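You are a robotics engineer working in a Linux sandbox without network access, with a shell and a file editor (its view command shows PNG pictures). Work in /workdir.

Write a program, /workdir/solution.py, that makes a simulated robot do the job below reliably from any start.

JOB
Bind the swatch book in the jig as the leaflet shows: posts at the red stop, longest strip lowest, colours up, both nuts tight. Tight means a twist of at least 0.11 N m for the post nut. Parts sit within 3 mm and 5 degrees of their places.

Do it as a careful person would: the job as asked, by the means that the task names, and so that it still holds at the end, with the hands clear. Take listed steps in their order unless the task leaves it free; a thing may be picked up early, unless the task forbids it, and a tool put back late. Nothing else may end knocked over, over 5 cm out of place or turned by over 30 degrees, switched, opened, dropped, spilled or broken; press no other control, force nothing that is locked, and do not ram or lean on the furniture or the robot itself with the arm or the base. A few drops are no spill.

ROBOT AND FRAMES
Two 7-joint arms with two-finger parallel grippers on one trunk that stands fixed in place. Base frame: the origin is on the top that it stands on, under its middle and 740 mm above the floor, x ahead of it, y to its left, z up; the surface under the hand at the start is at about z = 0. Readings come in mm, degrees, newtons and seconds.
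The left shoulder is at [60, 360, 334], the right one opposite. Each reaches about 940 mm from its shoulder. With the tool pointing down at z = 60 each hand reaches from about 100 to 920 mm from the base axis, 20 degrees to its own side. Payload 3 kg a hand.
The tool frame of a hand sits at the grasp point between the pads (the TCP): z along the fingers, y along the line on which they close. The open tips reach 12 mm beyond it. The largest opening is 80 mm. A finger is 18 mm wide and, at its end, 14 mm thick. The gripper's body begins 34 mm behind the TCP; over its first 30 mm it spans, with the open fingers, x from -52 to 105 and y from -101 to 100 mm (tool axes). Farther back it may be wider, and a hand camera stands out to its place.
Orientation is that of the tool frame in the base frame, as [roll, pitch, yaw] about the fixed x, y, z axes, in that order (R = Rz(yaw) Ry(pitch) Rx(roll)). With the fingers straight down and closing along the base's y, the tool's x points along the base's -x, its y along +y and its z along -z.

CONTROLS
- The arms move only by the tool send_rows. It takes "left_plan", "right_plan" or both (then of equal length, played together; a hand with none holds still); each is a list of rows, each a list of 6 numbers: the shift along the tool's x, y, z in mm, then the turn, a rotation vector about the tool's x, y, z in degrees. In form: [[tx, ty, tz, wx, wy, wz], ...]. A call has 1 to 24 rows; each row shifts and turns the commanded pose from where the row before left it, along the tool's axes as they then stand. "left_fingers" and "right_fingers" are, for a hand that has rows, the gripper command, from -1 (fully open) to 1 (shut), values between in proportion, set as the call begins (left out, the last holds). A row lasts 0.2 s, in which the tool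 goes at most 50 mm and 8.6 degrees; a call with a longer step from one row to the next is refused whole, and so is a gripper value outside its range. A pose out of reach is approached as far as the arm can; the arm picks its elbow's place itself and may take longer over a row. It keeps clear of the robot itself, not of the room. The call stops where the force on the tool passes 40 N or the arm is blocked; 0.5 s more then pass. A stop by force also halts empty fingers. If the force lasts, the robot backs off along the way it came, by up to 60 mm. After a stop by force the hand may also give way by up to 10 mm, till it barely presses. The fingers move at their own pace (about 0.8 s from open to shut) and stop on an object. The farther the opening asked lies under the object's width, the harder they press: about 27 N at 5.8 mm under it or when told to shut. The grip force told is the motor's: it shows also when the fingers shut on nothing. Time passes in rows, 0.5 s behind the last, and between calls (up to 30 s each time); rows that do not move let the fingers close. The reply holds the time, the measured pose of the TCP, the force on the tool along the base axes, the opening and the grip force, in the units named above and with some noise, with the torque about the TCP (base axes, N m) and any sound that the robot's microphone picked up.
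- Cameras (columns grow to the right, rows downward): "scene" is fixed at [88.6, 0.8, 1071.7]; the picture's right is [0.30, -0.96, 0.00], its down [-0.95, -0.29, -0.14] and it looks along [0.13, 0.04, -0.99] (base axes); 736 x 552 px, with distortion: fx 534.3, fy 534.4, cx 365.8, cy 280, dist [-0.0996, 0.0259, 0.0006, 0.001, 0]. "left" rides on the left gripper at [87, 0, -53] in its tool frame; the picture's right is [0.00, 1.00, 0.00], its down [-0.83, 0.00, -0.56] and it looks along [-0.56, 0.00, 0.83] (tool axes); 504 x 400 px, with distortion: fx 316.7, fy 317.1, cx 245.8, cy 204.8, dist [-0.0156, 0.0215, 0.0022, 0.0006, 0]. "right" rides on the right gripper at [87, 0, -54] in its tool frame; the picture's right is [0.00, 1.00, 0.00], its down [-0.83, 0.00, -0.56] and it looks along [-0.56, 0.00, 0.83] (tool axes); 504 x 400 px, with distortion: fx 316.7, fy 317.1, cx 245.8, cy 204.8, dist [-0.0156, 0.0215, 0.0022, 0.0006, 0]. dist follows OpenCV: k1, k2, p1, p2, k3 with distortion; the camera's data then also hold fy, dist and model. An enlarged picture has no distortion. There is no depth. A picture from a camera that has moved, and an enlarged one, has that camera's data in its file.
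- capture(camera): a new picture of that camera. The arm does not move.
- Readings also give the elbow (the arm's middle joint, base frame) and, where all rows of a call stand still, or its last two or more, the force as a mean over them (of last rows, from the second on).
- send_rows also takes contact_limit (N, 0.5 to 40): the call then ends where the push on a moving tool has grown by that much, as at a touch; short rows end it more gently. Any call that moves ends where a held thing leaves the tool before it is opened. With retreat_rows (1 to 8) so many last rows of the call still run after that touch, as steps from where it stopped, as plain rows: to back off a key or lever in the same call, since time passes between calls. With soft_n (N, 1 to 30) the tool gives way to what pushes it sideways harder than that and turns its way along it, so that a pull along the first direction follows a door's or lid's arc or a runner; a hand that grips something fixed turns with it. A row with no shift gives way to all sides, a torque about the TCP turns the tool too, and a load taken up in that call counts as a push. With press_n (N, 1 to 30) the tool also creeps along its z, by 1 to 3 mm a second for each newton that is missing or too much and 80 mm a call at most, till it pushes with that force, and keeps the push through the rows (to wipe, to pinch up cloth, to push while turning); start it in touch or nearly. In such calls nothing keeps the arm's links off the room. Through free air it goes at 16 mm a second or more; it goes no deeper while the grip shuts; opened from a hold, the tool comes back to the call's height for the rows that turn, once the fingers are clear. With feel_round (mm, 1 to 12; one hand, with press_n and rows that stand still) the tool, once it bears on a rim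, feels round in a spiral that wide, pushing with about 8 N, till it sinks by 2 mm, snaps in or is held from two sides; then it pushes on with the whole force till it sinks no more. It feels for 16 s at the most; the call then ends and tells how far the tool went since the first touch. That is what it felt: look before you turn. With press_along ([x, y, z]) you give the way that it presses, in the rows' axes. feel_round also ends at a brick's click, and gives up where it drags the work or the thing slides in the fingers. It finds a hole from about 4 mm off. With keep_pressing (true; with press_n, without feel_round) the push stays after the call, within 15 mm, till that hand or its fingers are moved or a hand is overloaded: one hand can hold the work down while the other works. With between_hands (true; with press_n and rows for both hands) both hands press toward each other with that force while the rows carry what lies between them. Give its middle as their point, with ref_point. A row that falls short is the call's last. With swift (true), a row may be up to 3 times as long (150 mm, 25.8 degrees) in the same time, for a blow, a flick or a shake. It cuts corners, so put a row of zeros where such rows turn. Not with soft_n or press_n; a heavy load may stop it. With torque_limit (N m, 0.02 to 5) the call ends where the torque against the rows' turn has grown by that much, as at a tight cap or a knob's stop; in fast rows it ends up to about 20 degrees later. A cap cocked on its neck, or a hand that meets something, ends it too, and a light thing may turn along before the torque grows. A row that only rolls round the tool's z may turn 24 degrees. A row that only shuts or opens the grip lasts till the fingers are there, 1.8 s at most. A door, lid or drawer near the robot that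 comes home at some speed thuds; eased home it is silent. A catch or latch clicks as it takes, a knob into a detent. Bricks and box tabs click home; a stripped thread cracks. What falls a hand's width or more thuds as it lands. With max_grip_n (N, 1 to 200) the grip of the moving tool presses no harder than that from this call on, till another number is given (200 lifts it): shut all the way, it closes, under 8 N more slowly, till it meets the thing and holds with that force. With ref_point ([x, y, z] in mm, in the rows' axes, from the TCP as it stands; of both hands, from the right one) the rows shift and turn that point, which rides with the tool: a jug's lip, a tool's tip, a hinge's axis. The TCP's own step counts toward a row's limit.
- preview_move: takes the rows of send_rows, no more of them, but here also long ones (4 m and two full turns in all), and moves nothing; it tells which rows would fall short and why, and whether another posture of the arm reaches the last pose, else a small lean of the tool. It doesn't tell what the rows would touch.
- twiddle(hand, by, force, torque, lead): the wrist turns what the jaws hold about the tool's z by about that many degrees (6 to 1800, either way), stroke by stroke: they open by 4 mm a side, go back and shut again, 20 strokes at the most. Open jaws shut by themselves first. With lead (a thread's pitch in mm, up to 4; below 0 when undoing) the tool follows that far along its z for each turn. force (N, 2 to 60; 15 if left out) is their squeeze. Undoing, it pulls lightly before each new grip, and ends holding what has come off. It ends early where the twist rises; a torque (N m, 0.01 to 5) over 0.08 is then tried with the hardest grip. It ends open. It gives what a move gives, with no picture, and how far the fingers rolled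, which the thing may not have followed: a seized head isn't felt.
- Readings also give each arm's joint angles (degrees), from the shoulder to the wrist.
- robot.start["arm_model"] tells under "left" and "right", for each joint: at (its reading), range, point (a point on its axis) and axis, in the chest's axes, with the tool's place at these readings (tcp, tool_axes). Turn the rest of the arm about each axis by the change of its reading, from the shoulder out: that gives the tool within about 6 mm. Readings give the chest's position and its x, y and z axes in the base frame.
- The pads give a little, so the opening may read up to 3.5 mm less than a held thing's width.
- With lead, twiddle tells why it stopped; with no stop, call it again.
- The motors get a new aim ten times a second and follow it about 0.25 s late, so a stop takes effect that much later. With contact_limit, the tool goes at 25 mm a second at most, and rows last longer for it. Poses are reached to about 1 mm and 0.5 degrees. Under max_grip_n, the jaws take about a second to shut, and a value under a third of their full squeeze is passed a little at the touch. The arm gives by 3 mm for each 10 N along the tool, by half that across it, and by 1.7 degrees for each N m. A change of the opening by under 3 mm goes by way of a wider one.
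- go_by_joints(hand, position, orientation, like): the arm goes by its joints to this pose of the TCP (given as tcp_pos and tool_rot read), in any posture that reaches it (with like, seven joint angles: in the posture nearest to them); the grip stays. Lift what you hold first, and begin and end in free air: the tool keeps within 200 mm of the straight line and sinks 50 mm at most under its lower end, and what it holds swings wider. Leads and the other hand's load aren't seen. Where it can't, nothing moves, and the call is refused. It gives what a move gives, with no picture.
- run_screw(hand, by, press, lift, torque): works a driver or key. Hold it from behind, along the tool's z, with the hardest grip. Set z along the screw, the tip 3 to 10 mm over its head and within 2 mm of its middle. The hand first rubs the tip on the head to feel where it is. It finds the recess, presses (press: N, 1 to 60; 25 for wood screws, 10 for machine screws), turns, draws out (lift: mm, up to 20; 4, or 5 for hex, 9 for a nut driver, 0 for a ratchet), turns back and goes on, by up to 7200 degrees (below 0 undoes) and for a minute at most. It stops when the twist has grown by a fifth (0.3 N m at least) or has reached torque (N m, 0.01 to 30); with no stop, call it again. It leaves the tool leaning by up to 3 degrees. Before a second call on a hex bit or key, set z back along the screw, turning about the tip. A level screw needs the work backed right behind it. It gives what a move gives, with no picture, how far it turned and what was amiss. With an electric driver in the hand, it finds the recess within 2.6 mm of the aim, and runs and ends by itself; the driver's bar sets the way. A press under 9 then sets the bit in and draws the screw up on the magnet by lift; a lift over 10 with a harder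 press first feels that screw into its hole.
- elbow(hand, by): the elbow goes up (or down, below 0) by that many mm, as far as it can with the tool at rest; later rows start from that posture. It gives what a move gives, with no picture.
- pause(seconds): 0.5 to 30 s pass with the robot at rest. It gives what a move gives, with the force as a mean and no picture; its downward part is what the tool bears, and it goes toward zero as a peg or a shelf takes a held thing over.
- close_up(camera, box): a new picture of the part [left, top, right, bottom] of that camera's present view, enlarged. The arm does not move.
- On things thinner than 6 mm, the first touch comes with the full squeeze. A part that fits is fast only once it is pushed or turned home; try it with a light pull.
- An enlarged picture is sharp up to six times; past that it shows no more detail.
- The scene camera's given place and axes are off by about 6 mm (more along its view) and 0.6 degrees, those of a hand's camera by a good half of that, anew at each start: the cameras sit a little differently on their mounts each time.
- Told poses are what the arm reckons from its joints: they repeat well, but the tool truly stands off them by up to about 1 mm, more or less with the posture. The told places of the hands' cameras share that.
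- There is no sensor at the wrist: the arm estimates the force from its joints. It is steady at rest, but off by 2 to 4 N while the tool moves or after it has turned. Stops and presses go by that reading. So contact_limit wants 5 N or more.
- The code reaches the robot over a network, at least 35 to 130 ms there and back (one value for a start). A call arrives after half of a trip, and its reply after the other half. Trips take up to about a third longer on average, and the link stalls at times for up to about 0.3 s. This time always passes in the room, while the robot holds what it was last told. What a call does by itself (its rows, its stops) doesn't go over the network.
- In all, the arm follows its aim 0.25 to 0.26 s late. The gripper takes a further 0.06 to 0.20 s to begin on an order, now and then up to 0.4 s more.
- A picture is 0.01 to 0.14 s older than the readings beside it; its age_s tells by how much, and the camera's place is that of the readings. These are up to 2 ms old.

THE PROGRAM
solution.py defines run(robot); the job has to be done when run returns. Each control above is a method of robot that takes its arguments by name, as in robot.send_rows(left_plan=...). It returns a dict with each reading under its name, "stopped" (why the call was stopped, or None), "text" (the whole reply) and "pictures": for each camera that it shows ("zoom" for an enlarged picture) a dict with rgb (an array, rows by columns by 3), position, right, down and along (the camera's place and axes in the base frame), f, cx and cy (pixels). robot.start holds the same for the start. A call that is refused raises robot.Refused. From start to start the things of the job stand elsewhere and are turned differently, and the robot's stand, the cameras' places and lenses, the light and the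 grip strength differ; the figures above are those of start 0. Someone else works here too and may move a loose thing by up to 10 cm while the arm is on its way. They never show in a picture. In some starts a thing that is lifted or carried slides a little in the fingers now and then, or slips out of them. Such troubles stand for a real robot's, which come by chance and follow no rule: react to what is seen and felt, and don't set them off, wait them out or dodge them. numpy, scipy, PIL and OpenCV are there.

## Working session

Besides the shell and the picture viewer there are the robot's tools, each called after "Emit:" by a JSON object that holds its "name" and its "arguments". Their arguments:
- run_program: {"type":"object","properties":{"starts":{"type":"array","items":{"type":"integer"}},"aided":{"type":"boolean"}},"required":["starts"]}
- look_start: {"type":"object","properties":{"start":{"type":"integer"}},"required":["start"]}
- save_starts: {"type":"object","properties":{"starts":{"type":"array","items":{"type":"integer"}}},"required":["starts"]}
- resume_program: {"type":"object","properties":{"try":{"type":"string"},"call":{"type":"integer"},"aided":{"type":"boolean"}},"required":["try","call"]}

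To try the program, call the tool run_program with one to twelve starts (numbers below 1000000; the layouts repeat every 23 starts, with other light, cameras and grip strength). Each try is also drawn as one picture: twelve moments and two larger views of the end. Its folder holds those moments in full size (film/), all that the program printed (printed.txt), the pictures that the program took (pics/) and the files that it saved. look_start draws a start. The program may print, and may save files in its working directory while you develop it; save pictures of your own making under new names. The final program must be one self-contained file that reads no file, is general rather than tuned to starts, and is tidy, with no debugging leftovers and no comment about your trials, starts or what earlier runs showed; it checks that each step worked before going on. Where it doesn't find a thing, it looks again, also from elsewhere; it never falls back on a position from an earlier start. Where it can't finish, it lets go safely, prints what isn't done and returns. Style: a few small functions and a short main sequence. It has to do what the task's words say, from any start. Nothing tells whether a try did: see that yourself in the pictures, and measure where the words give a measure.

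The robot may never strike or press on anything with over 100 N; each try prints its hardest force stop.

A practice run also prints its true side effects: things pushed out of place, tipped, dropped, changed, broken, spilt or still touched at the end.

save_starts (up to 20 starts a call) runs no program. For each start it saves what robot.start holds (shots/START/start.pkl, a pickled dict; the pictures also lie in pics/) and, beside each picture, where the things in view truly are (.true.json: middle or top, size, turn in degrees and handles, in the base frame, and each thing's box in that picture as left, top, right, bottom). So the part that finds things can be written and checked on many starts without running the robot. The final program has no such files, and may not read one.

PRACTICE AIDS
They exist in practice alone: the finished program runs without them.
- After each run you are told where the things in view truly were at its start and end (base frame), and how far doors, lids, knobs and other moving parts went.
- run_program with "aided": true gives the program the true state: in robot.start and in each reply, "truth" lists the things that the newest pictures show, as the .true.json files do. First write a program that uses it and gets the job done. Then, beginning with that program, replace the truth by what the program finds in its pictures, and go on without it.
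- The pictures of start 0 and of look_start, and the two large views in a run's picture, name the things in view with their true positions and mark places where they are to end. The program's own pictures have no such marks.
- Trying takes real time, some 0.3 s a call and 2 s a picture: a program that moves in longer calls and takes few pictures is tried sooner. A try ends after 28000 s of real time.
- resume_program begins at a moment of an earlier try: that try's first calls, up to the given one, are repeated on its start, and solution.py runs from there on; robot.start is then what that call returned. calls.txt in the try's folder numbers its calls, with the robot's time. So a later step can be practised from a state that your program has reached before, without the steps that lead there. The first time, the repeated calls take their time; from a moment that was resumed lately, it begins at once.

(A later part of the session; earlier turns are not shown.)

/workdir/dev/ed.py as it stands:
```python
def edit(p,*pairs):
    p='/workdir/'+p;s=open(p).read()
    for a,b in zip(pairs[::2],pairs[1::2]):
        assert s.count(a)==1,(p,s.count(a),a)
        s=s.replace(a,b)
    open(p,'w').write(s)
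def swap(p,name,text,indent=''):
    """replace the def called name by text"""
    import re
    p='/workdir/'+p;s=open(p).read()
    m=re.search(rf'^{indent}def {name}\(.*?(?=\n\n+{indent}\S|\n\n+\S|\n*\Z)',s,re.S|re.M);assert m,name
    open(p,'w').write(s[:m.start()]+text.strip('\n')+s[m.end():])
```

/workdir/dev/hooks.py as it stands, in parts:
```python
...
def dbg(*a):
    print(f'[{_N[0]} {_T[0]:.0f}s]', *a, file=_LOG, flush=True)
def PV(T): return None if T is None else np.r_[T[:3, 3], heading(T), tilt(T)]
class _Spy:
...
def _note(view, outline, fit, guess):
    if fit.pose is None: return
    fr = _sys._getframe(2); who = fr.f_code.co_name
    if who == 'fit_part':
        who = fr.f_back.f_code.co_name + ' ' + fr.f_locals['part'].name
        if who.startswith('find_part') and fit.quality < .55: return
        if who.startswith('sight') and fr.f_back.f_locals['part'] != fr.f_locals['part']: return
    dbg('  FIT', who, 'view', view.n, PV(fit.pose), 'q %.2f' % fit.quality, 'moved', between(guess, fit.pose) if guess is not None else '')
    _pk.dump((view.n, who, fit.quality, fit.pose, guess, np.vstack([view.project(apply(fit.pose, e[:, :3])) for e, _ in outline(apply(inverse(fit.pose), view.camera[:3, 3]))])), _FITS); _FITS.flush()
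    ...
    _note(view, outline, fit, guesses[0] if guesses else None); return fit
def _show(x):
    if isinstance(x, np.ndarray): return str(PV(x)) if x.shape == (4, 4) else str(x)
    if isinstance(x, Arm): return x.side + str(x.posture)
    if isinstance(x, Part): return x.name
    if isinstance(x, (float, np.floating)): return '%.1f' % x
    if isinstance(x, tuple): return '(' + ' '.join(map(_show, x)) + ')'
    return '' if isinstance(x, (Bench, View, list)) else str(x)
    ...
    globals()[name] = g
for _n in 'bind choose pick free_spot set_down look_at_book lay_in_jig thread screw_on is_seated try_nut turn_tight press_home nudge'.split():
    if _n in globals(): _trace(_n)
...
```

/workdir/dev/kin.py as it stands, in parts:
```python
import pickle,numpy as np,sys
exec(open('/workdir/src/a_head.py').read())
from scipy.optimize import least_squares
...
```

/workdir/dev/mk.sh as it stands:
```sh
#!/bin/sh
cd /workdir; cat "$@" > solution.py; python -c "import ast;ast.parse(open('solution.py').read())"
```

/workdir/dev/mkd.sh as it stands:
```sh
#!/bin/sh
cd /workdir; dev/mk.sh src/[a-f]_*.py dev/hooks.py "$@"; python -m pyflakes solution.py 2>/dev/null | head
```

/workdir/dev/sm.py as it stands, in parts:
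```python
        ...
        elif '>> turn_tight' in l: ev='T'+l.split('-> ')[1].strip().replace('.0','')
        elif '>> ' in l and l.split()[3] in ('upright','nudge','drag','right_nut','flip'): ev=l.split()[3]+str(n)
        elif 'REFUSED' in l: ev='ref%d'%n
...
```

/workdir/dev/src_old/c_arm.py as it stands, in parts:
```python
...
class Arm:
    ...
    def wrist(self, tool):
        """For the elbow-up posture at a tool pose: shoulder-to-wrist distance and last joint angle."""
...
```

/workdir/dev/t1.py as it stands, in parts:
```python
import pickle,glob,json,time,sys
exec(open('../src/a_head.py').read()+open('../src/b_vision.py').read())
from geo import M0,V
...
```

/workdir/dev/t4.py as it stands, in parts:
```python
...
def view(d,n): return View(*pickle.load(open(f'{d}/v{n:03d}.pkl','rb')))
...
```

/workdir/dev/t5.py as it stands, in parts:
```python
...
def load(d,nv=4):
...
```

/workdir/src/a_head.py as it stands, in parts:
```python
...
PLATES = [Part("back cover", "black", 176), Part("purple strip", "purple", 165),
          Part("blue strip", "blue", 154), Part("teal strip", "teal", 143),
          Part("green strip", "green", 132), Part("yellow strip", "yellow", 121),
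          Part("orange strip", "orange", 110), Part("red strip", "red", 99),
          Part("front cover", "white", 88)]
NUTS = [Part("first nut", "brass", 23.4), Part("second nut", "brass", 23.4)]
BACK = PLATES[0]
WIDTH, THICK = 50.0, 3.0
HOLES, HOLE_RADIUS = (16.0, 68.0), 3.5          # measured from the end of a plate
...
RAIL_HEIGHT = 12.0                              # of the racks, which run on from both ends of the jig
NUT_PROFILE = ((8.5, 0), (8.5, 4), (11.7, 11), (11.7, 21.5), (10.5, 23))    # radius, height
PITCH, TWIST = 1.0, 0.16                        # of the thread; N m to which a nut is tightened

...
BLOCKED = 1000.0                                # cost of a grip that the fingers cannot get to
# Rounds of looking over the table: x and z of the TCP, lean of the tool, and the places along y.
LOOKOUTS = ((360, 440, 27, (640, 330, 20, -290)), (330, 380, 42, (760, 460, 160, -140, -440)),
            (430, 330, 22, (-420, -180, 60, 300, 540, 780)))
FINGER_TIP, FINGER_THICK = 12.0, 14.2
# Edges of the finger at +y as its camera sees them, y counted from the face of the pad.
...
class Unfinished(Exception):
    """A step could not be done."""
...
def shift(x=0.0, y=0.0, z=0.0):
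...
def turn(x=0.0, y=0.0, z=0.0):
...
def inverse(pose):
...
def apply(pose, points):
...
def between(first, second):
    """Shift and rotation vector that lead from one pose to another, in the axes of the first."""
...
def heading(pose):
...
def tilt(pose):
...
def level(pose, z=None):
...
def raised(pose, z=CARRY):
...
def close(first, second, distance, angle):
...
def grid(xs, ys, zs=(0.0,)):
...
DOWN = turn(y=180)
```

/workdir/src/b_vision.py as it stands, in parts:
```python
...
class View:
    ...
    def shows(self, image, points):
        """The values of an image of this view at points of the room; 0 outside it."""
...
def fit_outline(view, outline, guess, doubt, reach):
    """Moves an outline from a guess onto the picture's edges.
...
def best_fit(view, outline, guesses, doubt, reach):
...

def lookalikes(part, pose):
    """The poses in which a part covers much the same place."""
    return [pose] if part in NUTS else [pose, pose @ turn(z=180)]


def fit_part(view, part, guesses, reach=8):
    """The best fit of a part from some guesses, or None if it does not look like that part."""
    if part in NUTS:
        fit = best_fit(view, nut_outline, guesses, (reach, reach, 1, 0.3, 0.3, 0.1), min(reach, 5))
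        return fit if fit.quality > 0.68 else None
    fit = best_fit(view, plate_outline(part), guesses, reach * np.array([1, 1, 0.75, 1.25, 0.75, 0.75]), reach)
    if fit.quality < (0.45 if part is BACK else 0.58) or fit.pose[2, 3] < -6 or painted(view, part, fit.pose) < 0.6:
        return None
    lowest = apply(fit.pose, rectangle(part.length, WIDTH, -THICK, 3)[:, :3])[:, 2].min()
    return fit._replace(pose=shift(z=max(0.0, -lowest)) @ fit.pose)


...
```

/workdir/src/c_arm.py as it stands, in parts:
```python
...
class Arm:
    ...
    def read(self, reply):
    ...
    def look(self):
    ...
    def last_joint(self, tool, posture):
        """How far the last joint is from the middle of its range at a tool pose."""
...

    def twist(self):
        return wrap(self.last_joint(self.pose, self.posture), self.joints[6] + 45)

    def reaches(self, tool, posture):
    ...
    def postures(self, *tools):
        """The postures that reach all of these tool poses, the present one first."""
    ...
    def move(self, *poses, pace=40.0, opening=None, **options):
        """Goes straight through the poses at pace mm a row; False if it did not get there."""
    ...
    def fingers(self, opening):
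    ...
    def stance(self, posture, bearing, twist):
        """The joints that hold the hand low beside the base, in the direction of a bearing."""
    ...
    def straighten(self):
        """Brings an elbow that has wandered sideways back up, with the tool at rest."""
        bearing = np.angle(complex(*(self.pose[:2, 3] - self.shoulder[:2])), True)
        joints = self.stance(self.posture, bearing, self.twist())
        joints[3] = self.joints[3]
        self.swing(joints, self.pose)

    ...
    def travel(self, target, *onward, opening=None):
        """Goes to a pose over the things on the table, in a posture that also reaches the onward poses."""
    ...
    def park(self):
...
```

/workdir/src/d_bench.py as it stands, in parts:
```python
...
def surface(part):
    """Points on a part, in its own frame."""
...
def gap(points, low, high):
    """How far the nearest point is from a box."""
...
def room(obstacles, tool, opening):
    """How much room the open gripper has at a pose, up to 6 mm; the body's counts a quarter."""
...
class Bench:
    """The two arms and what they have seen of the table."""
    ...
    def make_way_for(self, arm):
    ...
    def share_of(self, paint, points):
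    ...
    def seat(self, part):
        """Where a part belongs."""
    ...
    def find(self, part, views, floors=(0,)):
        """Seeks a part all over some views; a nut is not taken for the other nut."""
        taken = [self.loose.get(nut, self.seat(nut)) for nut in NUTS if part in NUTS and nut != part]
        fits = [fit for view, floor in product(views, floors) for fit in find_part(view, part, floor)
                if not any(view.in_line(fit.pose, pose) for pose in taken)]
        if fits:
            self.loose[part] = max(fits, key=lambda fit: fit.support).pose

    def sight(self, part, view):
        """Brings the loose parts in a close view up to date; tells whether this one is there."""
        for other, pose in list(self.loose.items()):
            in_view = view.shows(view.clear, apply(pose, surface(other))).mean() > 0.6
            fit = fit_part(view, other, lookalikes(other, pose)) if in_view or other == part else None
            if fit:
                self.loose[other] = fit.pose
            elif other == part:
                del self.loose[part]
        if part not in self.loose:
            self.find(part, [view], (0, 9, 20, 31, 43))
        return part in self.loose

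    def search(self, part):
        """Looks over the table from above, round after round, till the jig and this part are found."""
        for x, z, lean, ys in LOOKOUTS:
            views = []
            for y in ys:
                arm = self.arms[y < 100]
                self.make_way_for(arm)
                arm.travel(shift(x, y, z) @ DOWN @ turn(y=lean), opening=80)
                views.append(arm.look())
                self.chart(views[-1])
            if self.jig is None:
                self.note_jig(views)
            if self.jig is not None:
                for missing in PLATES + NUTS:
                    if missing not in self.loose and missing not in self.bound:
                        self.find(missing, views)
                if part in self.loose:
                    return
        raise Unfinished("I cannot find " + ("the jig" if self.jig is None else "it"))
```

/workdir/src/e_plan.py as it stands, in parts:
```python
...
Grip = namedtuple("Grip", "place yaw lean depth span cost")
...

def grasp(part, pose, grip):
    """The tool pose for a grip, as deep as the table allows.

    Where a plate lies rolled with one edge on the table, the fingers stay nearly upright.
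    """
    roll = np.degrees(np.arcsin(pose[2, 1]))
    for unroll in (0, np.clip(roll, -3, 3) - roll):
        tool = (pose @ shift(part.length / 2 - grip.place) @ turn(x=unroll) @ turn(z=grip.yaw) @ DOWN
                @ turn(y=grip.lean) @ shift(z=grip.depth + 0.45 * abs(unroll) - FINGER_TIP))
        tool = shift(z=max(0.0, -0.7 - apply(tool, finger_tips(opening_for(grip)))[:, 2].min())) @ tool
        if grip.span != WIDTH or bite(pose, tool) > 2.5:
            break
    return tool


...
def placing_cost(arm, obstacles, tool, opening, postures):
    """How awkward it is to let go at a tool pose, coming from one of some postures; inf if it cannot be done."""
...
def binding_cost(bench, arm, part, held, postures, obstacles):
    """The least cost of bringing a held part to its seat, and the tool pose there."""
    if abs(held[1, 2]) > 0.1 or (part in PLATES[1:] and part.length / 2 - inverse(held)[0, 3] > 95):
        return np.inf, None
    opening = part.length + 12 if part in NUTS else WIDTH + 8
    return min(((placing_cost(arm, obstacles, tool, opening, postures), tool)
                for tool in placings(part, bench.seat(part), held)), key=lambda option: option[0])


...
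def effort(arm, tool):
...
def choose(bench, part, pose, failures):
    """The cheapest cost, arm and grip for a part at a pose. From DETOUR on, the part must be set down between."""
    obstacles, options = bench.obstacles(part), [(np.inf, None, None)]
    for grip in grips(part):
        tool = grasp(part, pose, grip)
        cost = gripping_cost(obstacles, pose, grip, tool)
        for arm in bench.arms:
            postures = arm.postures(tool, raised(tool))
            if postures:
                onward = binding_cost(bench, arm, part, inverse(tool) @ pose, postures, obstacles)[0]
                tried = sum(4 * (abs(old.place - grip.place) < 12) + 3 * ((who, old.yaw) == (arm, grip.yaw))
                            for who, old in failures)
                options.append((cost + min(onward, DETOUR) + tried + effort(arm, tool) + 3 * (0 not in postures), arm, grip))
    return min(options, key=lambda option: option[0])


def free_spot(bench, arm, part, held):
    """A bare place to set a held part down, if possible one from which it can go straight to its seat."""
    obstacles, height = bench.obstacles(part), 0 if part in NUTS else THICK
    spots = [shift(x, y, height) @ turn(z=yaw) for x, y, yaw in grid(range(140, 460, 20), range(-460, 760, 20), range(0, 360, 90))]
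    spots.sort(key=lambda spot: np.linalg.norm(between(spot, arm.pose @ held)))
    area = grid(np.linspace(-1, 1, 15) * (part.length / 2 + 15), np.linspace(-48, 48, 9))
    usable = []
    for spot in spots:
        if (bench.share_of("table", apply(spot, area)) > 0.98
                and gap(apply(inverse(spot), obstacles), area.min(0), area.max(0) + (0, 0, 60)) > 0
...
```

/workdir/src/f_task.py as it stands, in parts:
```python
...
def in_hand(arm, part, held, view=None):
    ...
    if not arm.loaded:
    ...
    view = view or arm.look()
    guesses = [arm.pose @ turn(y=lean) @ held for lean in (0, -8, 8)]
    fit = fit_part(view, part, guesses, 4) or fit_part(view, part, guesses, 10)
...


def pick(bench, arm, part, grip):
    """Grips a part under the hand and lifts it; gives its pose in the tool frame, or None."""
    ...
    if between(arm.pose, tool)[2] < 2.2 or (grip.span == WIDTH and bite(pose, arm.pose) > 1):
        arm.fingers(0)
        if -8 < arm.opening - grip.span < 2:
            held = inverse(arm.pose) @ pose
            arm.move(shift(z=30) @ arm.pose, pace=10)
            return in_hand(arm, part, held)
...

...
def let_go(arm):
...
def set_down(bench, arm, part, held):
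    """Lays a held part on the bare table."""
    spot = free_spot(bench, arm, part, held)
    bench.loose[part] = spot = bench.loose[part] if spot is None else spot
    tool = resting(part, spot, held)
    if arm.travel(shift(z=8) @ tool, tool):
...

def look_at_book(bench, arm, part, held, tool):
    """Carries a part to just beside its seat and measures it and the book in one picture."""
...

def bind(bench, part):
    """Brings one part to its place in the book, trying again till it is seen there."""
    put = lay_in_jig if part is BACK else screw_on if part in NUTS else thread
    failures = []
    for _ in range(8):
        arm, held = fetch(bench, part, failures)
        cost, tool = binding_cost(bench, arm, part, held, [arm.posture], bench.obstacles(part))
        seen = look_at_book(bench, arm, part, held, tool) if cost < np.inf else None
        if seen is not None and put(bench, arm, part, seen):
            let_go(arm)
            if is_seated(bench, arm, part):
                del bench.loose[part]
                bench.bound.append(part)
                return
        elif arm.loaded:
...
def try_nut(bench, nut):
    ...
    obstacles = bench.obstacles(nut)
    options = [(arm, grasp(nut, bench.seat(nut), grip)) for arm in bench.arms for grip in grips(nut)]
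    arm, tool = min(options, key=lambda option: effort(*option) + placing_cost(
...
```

```bash
cd /workdir && cp -r src dev/src_015b && python - <<'E'
exec(open('dev/ed.py').read())
# ---- head
edit('src/a_head.py','PITCH, TWIST =','NUT_MIDDLE, NUT_KNURL = 11.6, 16.0              # heights above its foot\nPITCH, TWIST =')
# ---- vision
swap('src/b_vision.py','lookalikes','''
def lookalikes(part, pose):
    """The poses in which a part covers much the same place."""
    if part in PLATES:
        return [pose, pose @ turn(z=180)]
    middle = shift(*apply(pose, (0, 0, NUT_MIDDLE)))
    ways = [(0, 0), (0, 180)] + [(yaw, 90) for yaw in range(0, 360, 30)]
    return [middle @ turn(z=yaw) @ turn(y=pitch) @ shift(z=-NUT_MIDDLE) for yaw, pitch in ways]


def fit_nut(view, guess, reach):
    doubt = (reach, reach, 1, 0.3, 0.3, 0.1) if tilt(guess) < 45 else (1, reach, reach, 12, 0.3, 0.1)
    return fit_outline(view, nut_outline, guess, doubt, min(reach, 5))
''')
edit('src/b_vision.py','''        fit = best_fit(view, nut_outline, guesses, (reach, reach, 1, 0.3, 0.3, 0.1), min(reach, 5))
''','''        fit = max((fit_nut(view, guess, reach) for guess in guesses),
                  key=lambda fit: fit.support + 0.05 * (fit.pose[2, 2] > 0.7))
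''')
# ---- bench
swap('src/d_bench.py','sight','''
    def is_seated(self, part):
        limits = (2.2, 2.2, 2, 2.5, 1, 1.5) if part is BACK else (3, 3, 3, 4, 2, 3) if part in PLATES else (5, 5, 9, 30, 30, 181)
        return (abs(between(self.seat(part), self.loose[part])) < limits).all()

    def sight(self, part, view):
        """Brings the parts in a close view up to date; tells whether this one is there and not yet in its place."""
        for other, pose in list(self.loose.items()):
            in_view = view.shows(view.clear, apply(pose, surface(other))).mean() > 0.6
            fit = fit_part(view, other, lookalikes(other, pose)) if in_view or other == part else None
            if fit:
                self.loose[other] = fit.pose
            elif other == part:
                del self.loose[part]
        if part not in self.loose:
            self.find(part, [view], FLOORS)
        if part in self.loose and self.is_seated(part):
            self.bound.append(part)
            del self.loose[part]
        return part in self.loose
''','    ')
edit('src/d_bench.py','''                if part in self.loose:
                    return
''','''                if part in self.loose or self.find(part, views, FLOORS):
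                    return
''','''            self.loose[part] = max(fits, key=lambda fit: fit.support).pose
''','''            self.loose[part] = max(fits, key=lambda fit: fit.support).pose
        return bool(fits)
''')
edit('src/a_head.py','# Rounds of looking','FLOORS = (0, 9, 20, 31, 43)                     # heights at which a stray part is sought\n# Rounds of looking')
# ---- plan
swap('src/e_plan.py','grips','''
def grips(part, pose):
    if part in NUTS:
        costs = {180: 0, 0: 30} if tilt(pose) > 45 else dict.fromkeys(range(0, 360, 30), 0)
        return [Grip(part.length / 2, yaw, 0, -6, part.length, cost) for yaw, cost in costs.items()]
    places = [place for place in part.length / 2 + np.arange(-80, 81, 8) if 20 < place < part.length - 9]
    best = part.length / 3 + 14
    edges = [Grip(place, yaw, lean, depth, WIDTH, abs(place - best) / 10 + abs(lean) / 2 + 4 * (depth < 5))
             for place, yaw, lean, depth in product(places, (0, 180), (0, -20, 20), (7, 3))]
    return edges + [Grip(np.mean(HOLES), yaw, 0, -10, 58, -5) for yaw in (90, -90) if part is BACK]
''')
edit('src/e_plan.py','''def grasp(part, pose, grip):''','''def footing(nut):
    """The level frame under the knurl of a nut; if the nut lies on its side, x points to its top."""
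    x, y, _ = apply(nut, (0, 0, NUT_KNURL))
    return shift(x, y, apply(nut, (0, 0, NUT_MIDDLE))[2] - NUT_MIDDLE) @ turn(z=heading(nut))


def grasp(part, pose, grip):''','''    roll = np.degrees(np.arcsin(pose[2, 1]))''','''    pose = footing(pose) if part in NUTS else pose
    roll = np.degrees(np.arcsin(pose[2, 1]))''','for grip in grips(part):','for grip in grips(part, pose):',
'if abs(held[1, 2]) > 0.1 or (part','if abs(held[1, 2]) > 0.1 or held[2, 2] > -0.7 or (part')
swap('src/e_plan.py','free_spot','''
def bare_spots(bench, part, near):
    """The poses in which a part would lie free on the bare table, the nearest first."""
    obstacles, height = bench.obstacles(part), 0 if part in NUTS else THICK
    spots = [shift(x, y, height) @ turn(z=yaw) for x, y, yaw in grid(range(140, 460, 20), range(-460, 760, 20), range(0, 360, 90))]
    area = grid(np.linspace(-1, 1, 15) * max(48, part.length / 2 + 15), np.linspace(-48, 48, 9))
    for spot in sorted(spots, key=lambda spot: np.linalg.norm(between(spot, near))):
        if (bench.share_of("table", apply(spot, area)) > 0.98
                and gap(apply(inverse(spot), obstacles), area.min(0), area.max(0) + (0, 0, 60)) > 0):
            yield spot


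def free_spot(bench, arm, part, held):
    """A place to set a held part down, if possible one from which it can go straight to its seat."""
    obstacles, usable = bench.obstacles(part), []
    for spot in bare_spots(bench, part, arm.pose @ held):
        if placing_cost(arm, obstacles, spot @ inverse(held), WIDTH + 12, [arm.posture]) < np.inf:
            if choose(bench, part, spot, [])[0] < 25:
                return spot
            usable.append(spot)
    return usable[0] if usable else None


def tipping(bench, arm, nut):
    """A tool pose, low over the bare table, with the fingers tipped towards the arm's base and room for the wrist."""
    obstacles = bench.obstacles(nut)
    for spot in bare_spots(bench, nut, level(arm.pose)):
        tool = shift(*spot[:2, 3], 47) @ turn(z=arm.bearing(spot)) @ DOWN @ turn(y=TIPPING)
        along, across, _ = apply(inverse(bench.jig) @ tool, (0, 0, -270))
        if (abs(along) < 420 and abs(across) < 240 and arm.reaches(tool, 0) and arm.reaches(tool @ turn(y=-TIPPING), 0)
                and min(room(obstacles, tool @ shift(z=-back), WIDTH) for back in (0, 90)) > -0.2):
            return tool
    raise Unfinished("there is no room to set it upright")


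def pressing(bench, pose, step):
    """The cheapest cost, arm and tool pose with which the finger tips press on a plate and slide it by a step."""
    obstacles, options = bench.obstacles(None), []
    for arm, yaw in product(bench.arms, range(0, 360, 15)):
        tool = level(pose) @ turn(z=yaw) @ DOWN @ shift(z=-FINGER_TIP)
        cost = sum(placing_cost(arm, obstacles, at, PRESS_OPENING, [arm.posture]) for at in (tool, step @ tool))
        options.append((cost + effort(arm, tool) if arm.postures(tool, step @ tool) else np.inf, arm, tool))
    return min(options, key=lambda option: option[0])


def slides_freely(bench, plate, step):
    """Whether a plate meets nothing as it slides by a step, and stays on the rails if it lies on them."""
    pose, points = bench.loose[plate], bench.obstacles(plate)
    if pose[2, 3] > 8:
        points = points[points[:, 2] != RAIL_HEIGHT]
        if abs(apply(inverse(bench.jig), (step @ pose)[:3, 3])[1]) > 2 + max(12, abs(apply(inverse(bench.jig), pose[:3, 3])[1])):
            return False
    corner = np.array([plate.length / 2, WIDTH / 2, 30])
    gaps = [gap(apply(inverse(shift(*share * step[:3, 3]) @ pose), points), -corner, corner) for share in np.linspace(0, 1, 6)]
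    return min(gaps) >= min(gaps[0] - 0.5, 2)


def clearing(bench, part):
    """The plate to slide, this part or a neighbour, and the shortest step that lets the fingers at this part."""
    pose = bench.loose[part]
    near = [plate for plate in PLATES if plate in bench.loose and close(bench.loose[plate], pose, 130, 181)]
    for distance in (8, 16, 40, 80, 120):
        options = []
        for plate, angle in product(near, np.radians(np.arange(0, 360, 45) + heading(bench.jig))):
            before, step = bench.loose[plate], shift(distance * np.cos(angle), distance * np.sin(angle))
            cost = pressing(bench, before, step)[0] if slides_freely(bench, plate, step) else np.inf
            if cost < np.inf:
                bench.loose[plate] = step @ before
                options.append((cost + choose(bench, part, bench.loose[part], [])[0], plate, step))
                bench.loose[plate] = before
        cost, plate, step = min(options, key=lambda option: option[0], default=(np.inf, None, None))
        if cost < BLOCKED:
            return plate, step
    raise Unfinished("no grip on it is in reach")
''')
edit('src/a_head.py','FINGER_TIP, FINGER_THICK =','TIPPING = 75.0                                  # turn of the hand that sets a toppled nut up\nPRESS_OPENING = 16.0                            # of the fingers as they slide a plate\nFINGER_TIP, FINGER_THICK =')
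# ---- arm
edit('src/c_arm.py','''    def twist(self):''','''    def bearing(self, pose):
        return np.angle(complex(*(pose[:2, 3] - self.shoulder[:2])), deg=True)

    def twist(self):''','''        bearing = np.angle(complex(*(self.pose[:2, 3] - self.shoulder[:2])), True)
        joints = self.stance(self.posture, bearing, self.twist())''','''        joints = self.stance(self.posture, self.bearing(self.pose), self.twist())''')
E
grep -n "STOP" runs/015_start3/log.txt | grep -v "as much as" | cut -c1-420; dev/lg.sh 015_start3 160 168 260
```

```text
250:[163 273s]    pick<fetch l [235.4, 623.6, 49.8] [-179.4, -0.3, -179.9] F [0.1, -0.4, -0.2] w 0.0 q [-16, 32, -52, 145, -119, -29, 59]  ['stopped in row 4 (left hand): the held thing left the tool; the commanded pose is now the measured one'] STOP
161 pick<fetch l [235.3 623.9 19.7] [-179.8 -0.2 -180.0] w 55.7 q [-24 33 -44 146 -112 -24 50] {cl8} 
162 fingers<pick l [235.3 623.7 19.5] [-179.8 -0.2 -180.0] w 49.0 q [-25 33 -44 146 -112 -24 50] 
163 pick<fetch l [235.4 623.6 49.8] [-179.4 -0.3 -179.9] w 0.0 q [-16 32 -52 145 -119 -29 59] ['stopped in row 4 (left hand): the held thing left the tool; the commanded pose is now the measured one'] STOP
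163 >> pick left-1 teal strip -> None
163 >> choose teal strip -> (10.9 left-1 (52 180 0 7 50.0 0.0))
164 glide<travel l [251.0 624.2 90.5] [-179.8 -0.2 179.9] w 80.0 q [-6 29 -60 142 -130 -33 73] 
165 FIT sight teal strip view 165 [266.68 623.03 15.24 179.74 0.52] q 0.98 moved [3.81 1.24 0.21 0.15 -0.13 -0.27]
165 >> choose teal strip -> (10.1 left-1 (52 180 0 7 50.0 0.0))
166 pick<fetch l [247.8 623.5 47.6] [-179.9 -0.8 179.9] w 56.0 q [-15 32 -50 143 -122 -28 64] 
167 FIT sight teal strip view 167 [267.27 623.18 14.97 179.73 0.48] q 0.97 moved [-0.59 -0.15 -0.27 -0.01 0.04 -0.01]
```

```bash
cd /workdir && python - <<'E'
exec(open('dev/ed.py').read())
edit('src/e_plan.py','shift(*spot[:2, 3], 47)','shift(*spot[:2, 3], 49)','for back in (0, 90)) > -0.2','for back in (0, 90)) > 0')
f='src/f_task.py'
edit(f,'for lean in (0, -8, 8)]','for lean in ((0, -8, 8) if part in PLATES else [0])]',
'''        arm.fingers(0)
''','''        arm.fingers(0)
        if arm.stopped:
            arm.fingers(0)
''','for grip in grips(nut)]','for grip in grips(nut, bench.seat(nut))]')
swap(f,'fetch','''
def hover(bench, arm, part, tool):
    """Brings a hand over a tool pose and looks; tells whether the part is there."""
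    bench.make_way_for(arm)
    return arm.travel(raised(tool), tool, opening=80) and bench.sight(part, arm.look())


def slide(bench, plate, step):
    """Presses the finger tips on a plate and slides it along."""
    _, arm, tool = pressing(bench, bench.loose[plate], step)
    bench.make_way_for(arm)
    if arm.travel(shift(z=10) @ tool, tool, step @ tool, opening=PRESS_OPENING):
        arm.move(shift(z=-5) @ tool, pace=2, contact_limit=6)
        arm.move(arm.pose, arm.pose, arm.pose, step @ arm.pose, pace=3, press_n=7)
        bench.loose[plate] = step @ bench.loose[plate]
    arm.move(raised(arm.pose), pace=15)


def make_room(bench, part):
    """Has a close look at a part that seems hemmed in and, if it is, slides it or its neighbour aside."""
    _, arm, tool = pressing(bench, bench.loose[part], shift())
    if hover(bench, arm, part, tool) and choose(bench, part, bench.loose[part], [])[0] >= BLOCKED:
        slide(bench, *clearing(bench, part))


def fetch(bench, part, failures):
    """One try at picking a part up; gives the arm and the part's pose in its tool frame, which is None if it failed."""
    held = None
    for looks in range(4):
        cost, arm, grip = choose(bench, part, bench.loose[part], failures)
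        if cost >= BLOCKED:
            make_room(bench, part)
            return None, None
        tool = grasp(part, bench.loose[part], grip)
        if looks and close(arm.pose, raised(tool), 40, 35) and arm.reaches(tool, arm.posture):
            held = pick(bench, arm, part, grip)
            break
        if not hover(bench, arm, part, tool):
            break
    if held is None:
        failures.append((arm, grip))
    return arm, held
''')
edit(f,'''def look_at_book(''','''def tip_over(bench, arm, nut):
    """Gives a toppled nut a quarter turn towards its foot and lets it go just above the table."""
    tool = tipping(bench, arm, nut)
    above = shift(z=70) @ tool
    if arm.travel(above @ turn(y=-TIPPING), tool) and arm.move(above, tool, contact_limit=10):
        arm.fingers(WIDTH)
        bench.loose[nut] = level(tool, 0)
    if tilt(arm.pose) > 10:
        arm.move(above, above @ turn(y=-TIPPING))


def look_at_book(''')
swap(f,'is_seated','''
def deliver(bench, arm, part, held):
    """Puts a held part in its place or, failing that, on the table, and looks where it has ended up."""
    put = lay_in_jig if part is BACK else screw_on if part in NUTS else thread
    cost, tool = binding_cost(bench, arm, part, held, [arm.posture], bench.obstacles(part))
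    if cost < np.inf:
        seen = look_at_book(bench, arm, part, held, tool)
        if seen is not None and put(bench, arm, part, seen):
            bench.loose[part] = bench.seat(part)
            let_go(arm)
    elif held[2, 2] > -0.7:
        tip_over(bench, arm, part)
    if arm.loaded:
        set_down(bench, arm, part, held)
    arm.move(raised(arm.pose), opening=80)
    bench.sight(part, arm.look())
''')
swap(f,'bind','''
def bind(bench, part):
    """Brings one part to its place in the book, trying again till it is seen there."""
    failures = []
    for _ in range(16):
        if part not in bench.loose:
            bench.search(part)
        arm, held = fetch(bench, part, failures)
        if held is not None:
            deliver(bench, arm, part, held)
        if part in bench.bound:
            return
    raise Unfinished("I could not bring it to its place")
''')
edit('src/e_plan.py','''            return tool
    raise Unfinished("there is no room to set it upright")''','''            return tool
    return None''')
edit(f,'''    above = shift(z=70) @ tool
''','''    if tool is None:
        return
    above = shift(z=70) @ tool
''','''    """Lays a held part on the bare table."""
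''','''    """Lays a held part on the bare table."""
    if part in NUTS:
        held = inverse(arm.pose) @ footing(arm.pose @ held)
''')
edit('dev/hooks.py',"is_seated try_nut turn_tight press_home nudge'","try_nut turn_tight slide clearing tipping tip_over make_room'",
"""    if who == 'fit_part':
""","""    if who == 'fit_nut': return
    if who == 'fit_part':
""","def _show(x):","""_fp = fit_part
def fit_part(view, part, guesses, *a):
    _fp.__globals__['_CALLER'] = _sys._getframe(1)
    fit = _fp(view, part, guesses, *a)
    if part in NUTS and fit: (lambda: _note(view, nut_outline, fit, guesses[0]))()
    return fit
def _show(x):""",
"""        who = fr.f_back.f_code.co_name + ' '""","""        who = _CALLER.f_code.co_name + ' '""","fr.f_back.f_locals['part'] != fr","_CALLER.f_locals['part'] != fr",
"heading(T), tilt(T)]","heading(T), np.degrees(np.arccos(np.clip(T[2, 2], -1, 1)))]")
edit('dev/sm.py',"('upright','nudge','drag','right_nut','flip')","('slide','tip_over','make_room')")
E
dev/mkd.sh; cat > dev/t6.py <<'E'
exec(open('/workdir/dev/t5.py').read().split("if __name__=='__main__':\n  for d in sys.argv[1:]:\n    b,views")[0])
for d,k in (('015_start8',7),):
    b,views=load(d)
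    for p in PLATES[:k]: del b.loose[p];b.bound.append(p)
    p=PLATES[k];t=time.time();c,a,tool=pressing(b,b.loose[p],shift());print(c,a.side,PV(tool),a.postures(tool))
    pl,st=clearing(b,p);print(pl,st[:3,3],time.time()-t);c,a,tool=pressing(b,b.loose[pl],st);print(c,a.side,PV(tool),a.postures(tool,st@tool))
    print(choose(b,p,st@b.loose[p],[]))
    for p in PLATES[k:]: del b.loose[p];b.bound.append(p)
    for a in b.arms:
        a.pose=raised(grasp(NUTS[0],b.loose[NUTS[0]],grips(NUTS[0],np.eye(4))[0]));t=time.time();print(PV(tipping(b,a,NUTS[0])),time.time()-t)
E
python dev/t6.py
```

```text
22.281456962546958 left [ 150.   489.9   19.6 -120.     0. ] [1, -1]
Part(name='red strip', paint='red', length=99) [8. 0. 0.] 3.7610504627227783
22.204053553992985 left [ 150.   489.9   19.6 -120.     0. ] [1, -1]
(np.float64(29.24666638409199), <__main__.Arm object at 0x7fdc235438c0>, Grip(place=np.float64(89.5), yaw=0, lean=0, depth=3, span=50.0, cost=np.float64(8.25)))
None 0.7602145671844482
[160.    0.   49.   74.5  75. ] 0.7194769382476807
```

```bash
cd /workdir && python - <<'E'
exec(open('dev/ed.py').read())
swap('src/e_plan.py','tipping','''
def tipping(bench, arm, nut):
    """A tipped tool pose low over the bare table, with room for the wrist among the things of the job."""
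    obstacles = bench.obstacles(nut)
    for spot, aside in product(bare_spots(bench, nut, level(arm.pose)), (0, -40, 40, -80, 80)):
        upright = shift(*spot[:2, 3], 49) @ turn(z=arm.bearing(spot) + aside) @ DOWN
        tool = upright @ turn(y=TIPPING)
        along, across, _ = apply(inverse(bench.jig) @ tool, (0, 0, -270))
        if (abs(along) < 420 and abs(across) < 240 and abs(arm.last_joint(upright, 0)) < 90 and 0 in arm.postures(upright, tool)
                and min(room(obstacles, tool @ shift(z=-back), WIDTH) for back in (0, 90)) > 0):
            return tool
    return None
''')
E
python dev/t6.py | tail -2
cat > dev/x5.py <<'E'

def _run(robot):
    bench = Bench(robot)
    bench.search(NUTS[0])
    nut = min(NUTS, key=lambda n: bench.loose[n][0, 3])
    def truth():
        r = robot.capture(camera='scene')
        dbg('TRUTH', [t for t in robot.truth if 'post nut' in t['name']])
    for k in range(5):
        fails = []
        for _ in range(4):
            if nut not in bench.loose: bench.search(nut)
            if k == 1: fails = [(a, Grip(0, 180, 0, 0, 0, 0)) for a in bench.arms] * 15
            arm, held = fetch(bench, nut, fails)
            if held is not None: break
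        else: break
        tip_over(bench, arm, nut)
        if arm.loaded: set_down(bench, arm, nut, held)
        arm.move(raised(arm.pose), opening=80)
        bench.sight(nut, arm.look())
        dbg('TRUTH', [t for t in robot.truth if 'post nut' in t['name']])
        p = arm.pose
        for yaw in (-50, 50):
            arm.move(level(p, 90) @ turn(z=yaw) @ DOWN); bench.sight(nut, arm.look())
    for a in bench.arms: a.park()
E
dev/mkd.sh dev/x5.py
```

```text
[400.  260.   49.  -96.4  75. ] 0.7475390434265137
[440.  220.   49.  136.8  75. ] 0.7539224624633789
```

Emit:
{"name": "run_program", "arguments": {"starts": [0,7], "aided": true}}

```text
start 0: the program ran to its end; ended at 397 s after 160 calls; force stops 0; side effects: none; picture: runs/016_start0/film.png
truly, at the start (base frame, mm): back cover middle [192.0, 58.0, 24.0], turned -69.0 degrees; colour strip middle [309.0, -377.0, 13.0], turned 9.0 degrees; colour strip middle [243.0, 382.0, 13.0], turned -10.0 degrees; colour strip middle [270.0, 223.0, 14.0], turned 0.0 degrees; colour strip middle [270.0, 300.0, 14.0], turned 0.0 degrees; colour strip middle [270.0, -225.0, 14.0], turned 0.0 degrees; colour strip middle [270.0, -300.0, 14.0], turned 0.0 degrees; colour strip middle [271.0, 153.0, 14.0], turned -2.0 degrees; front cover middle [180.0, -129.0, 2.0], turned -28.0 degrees; post nut middle [372.0, -265.0, 12.0], turned 149.0 degrees; post nut middle [482.0, -248.0, 12.0], turned 140.0 degrees; green ink can middle [635.0, -330.0, 46.0], turned -87.0 degrees; orange ink can middle [645.0, -465.0, 46.0], turned -80.0 degrees; leaflet middle [603.0, 0.0, 133.0], turned -90.0 degrees; keeper bar middle [335.0, -510.0, 15.0], turned 0.0 degrees; thumb nut middle [400.0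, -590.0, 13.0], turned -180.0 degrees
truly, at the end (base frame, mm): back cover middle [192.0, 58.0, 24.0], turned -69.0 degrees; colour strip middle [309.0, -377.0, 13.0], turned 9.0 degrees; colour strip middle [243.0, 382.0, 13.0], turned -10.0 degrees; colour strip middle [270.0, 223.0, 14.0], turned 0.0 degrees; colour strip middle [270.0, 300.0, 14.0], turned 0.0 degrees; colour strip middle [270.0, -225.0, 14.0], turned 0.0 degrees; colour strip middle [270.0, -300.0, 14.0], turned 0.0 degrees; colour strip middle [271.0, 153.0, 14.0], turned -2.0 degrees; front cover middle [180.0, -129.0, 2.0], turned -28.0 degrees; post nut middle [379.0, -180.0, 12.0], turned 115.0 degrees; post nut middle [482.0, -248.0, 12.0], turned 140.0 degrees; plastic ball middle [197.0, -667.0, 16.0], turned -90.0 degrees; steel ball middle [197.0, -625.0, 16.0], turned -90.0 degrees; glass ball middle [197.0, -583.0, 16.0], turned -90.0 degrees; thumb nut middle [400.0, -658.0, 13.0], turned -180.0 degrees; thumb nut middle [400.0, -590.0, 13.0], turned -180.0 degrees

start 7: the program ran to its end; ended at 229 s after 135 calls; force stops 0; side effects: none; picture: runs/016_start7/film.png
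truly, at the start (base frame, mm): back cover middle [411.0, 401.0, 19.0], turned -43.0 degrees; colour strip middle [192.0, -101.0, 9.0], turned 18.0 degrees; colour strip middle [229.0, 697.0, 11.0], turned 5.0 degrees; colour strip middle [272.0, 532.0, 14.0], turned 0.0 degrees; colour strip middle [270.0, 600.0, 14.0], turned 0.0 degrees; colour strip middle [270.0, 75.0, 14.0], turned 0.0 degrees; colour strip middle [264.0, 8.0, 14.0], turned -2.0 degrees; colour strip middle [258.0, 449.0, 14.0], turned 5.0 degrees; front cover middle [270.0, 150.0, 14.0], turned 0.0 degrees; post nut middle [409.0, 153.0, 12.0], turned 79.0 degrees; post nut middle [361.0, 169.0, 12.0], turned 136.0 degrees; green ink can middle [635.0, -30.0, 46.0], turned -87.0 degrees; leaflet middle [604.0, 300.0, 133.0], turned -90.0 degrees; orange ink can middle [645.0, -165.0, 46.0], turned -80.0 degrees
truly, at the end (base frame, mm): back cover middle [411.0, 401.0, 19.0], turned -43.0 degrees; colour strip middle [192.0, -101.0, 9.0], turned 18.0 degrees; colour strip middle [229.0, 697.0, 11.0], turned 5.0 degrees; colour strip middle [272.0, 532.0, 14.0], turned 0.0 degrees; colour strip middle [270.0, 600.0, 14.0], turned 0.0 degrees; colour strip middle [270.0, 75.0, 14.0], turned 0.0 degrees; colour strip middle [264.0, 8.0, 14.0], turned -2.0 degrees; colour strip middle [258.0, 449.0, 14.0], turned 5.0 degrees; front cover middle [270.0, 150.0, 14.0], turned 0.0 degrees; post nut middle [409.0, 153.0, 12.0], turned 79.0 degrees; post nut middle [140.0, 59.0, 12.0], turned 45.0 degrees; rubber wheel middle [403.0, -691.0, 22.0], turned -90.0 degrees; brush wheel middle [403.0, -611.0, 22.0], turned -90.0 degrees; plastic ball middle [197.0, -367.0, 16.0], turned -90.0 degrees
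```

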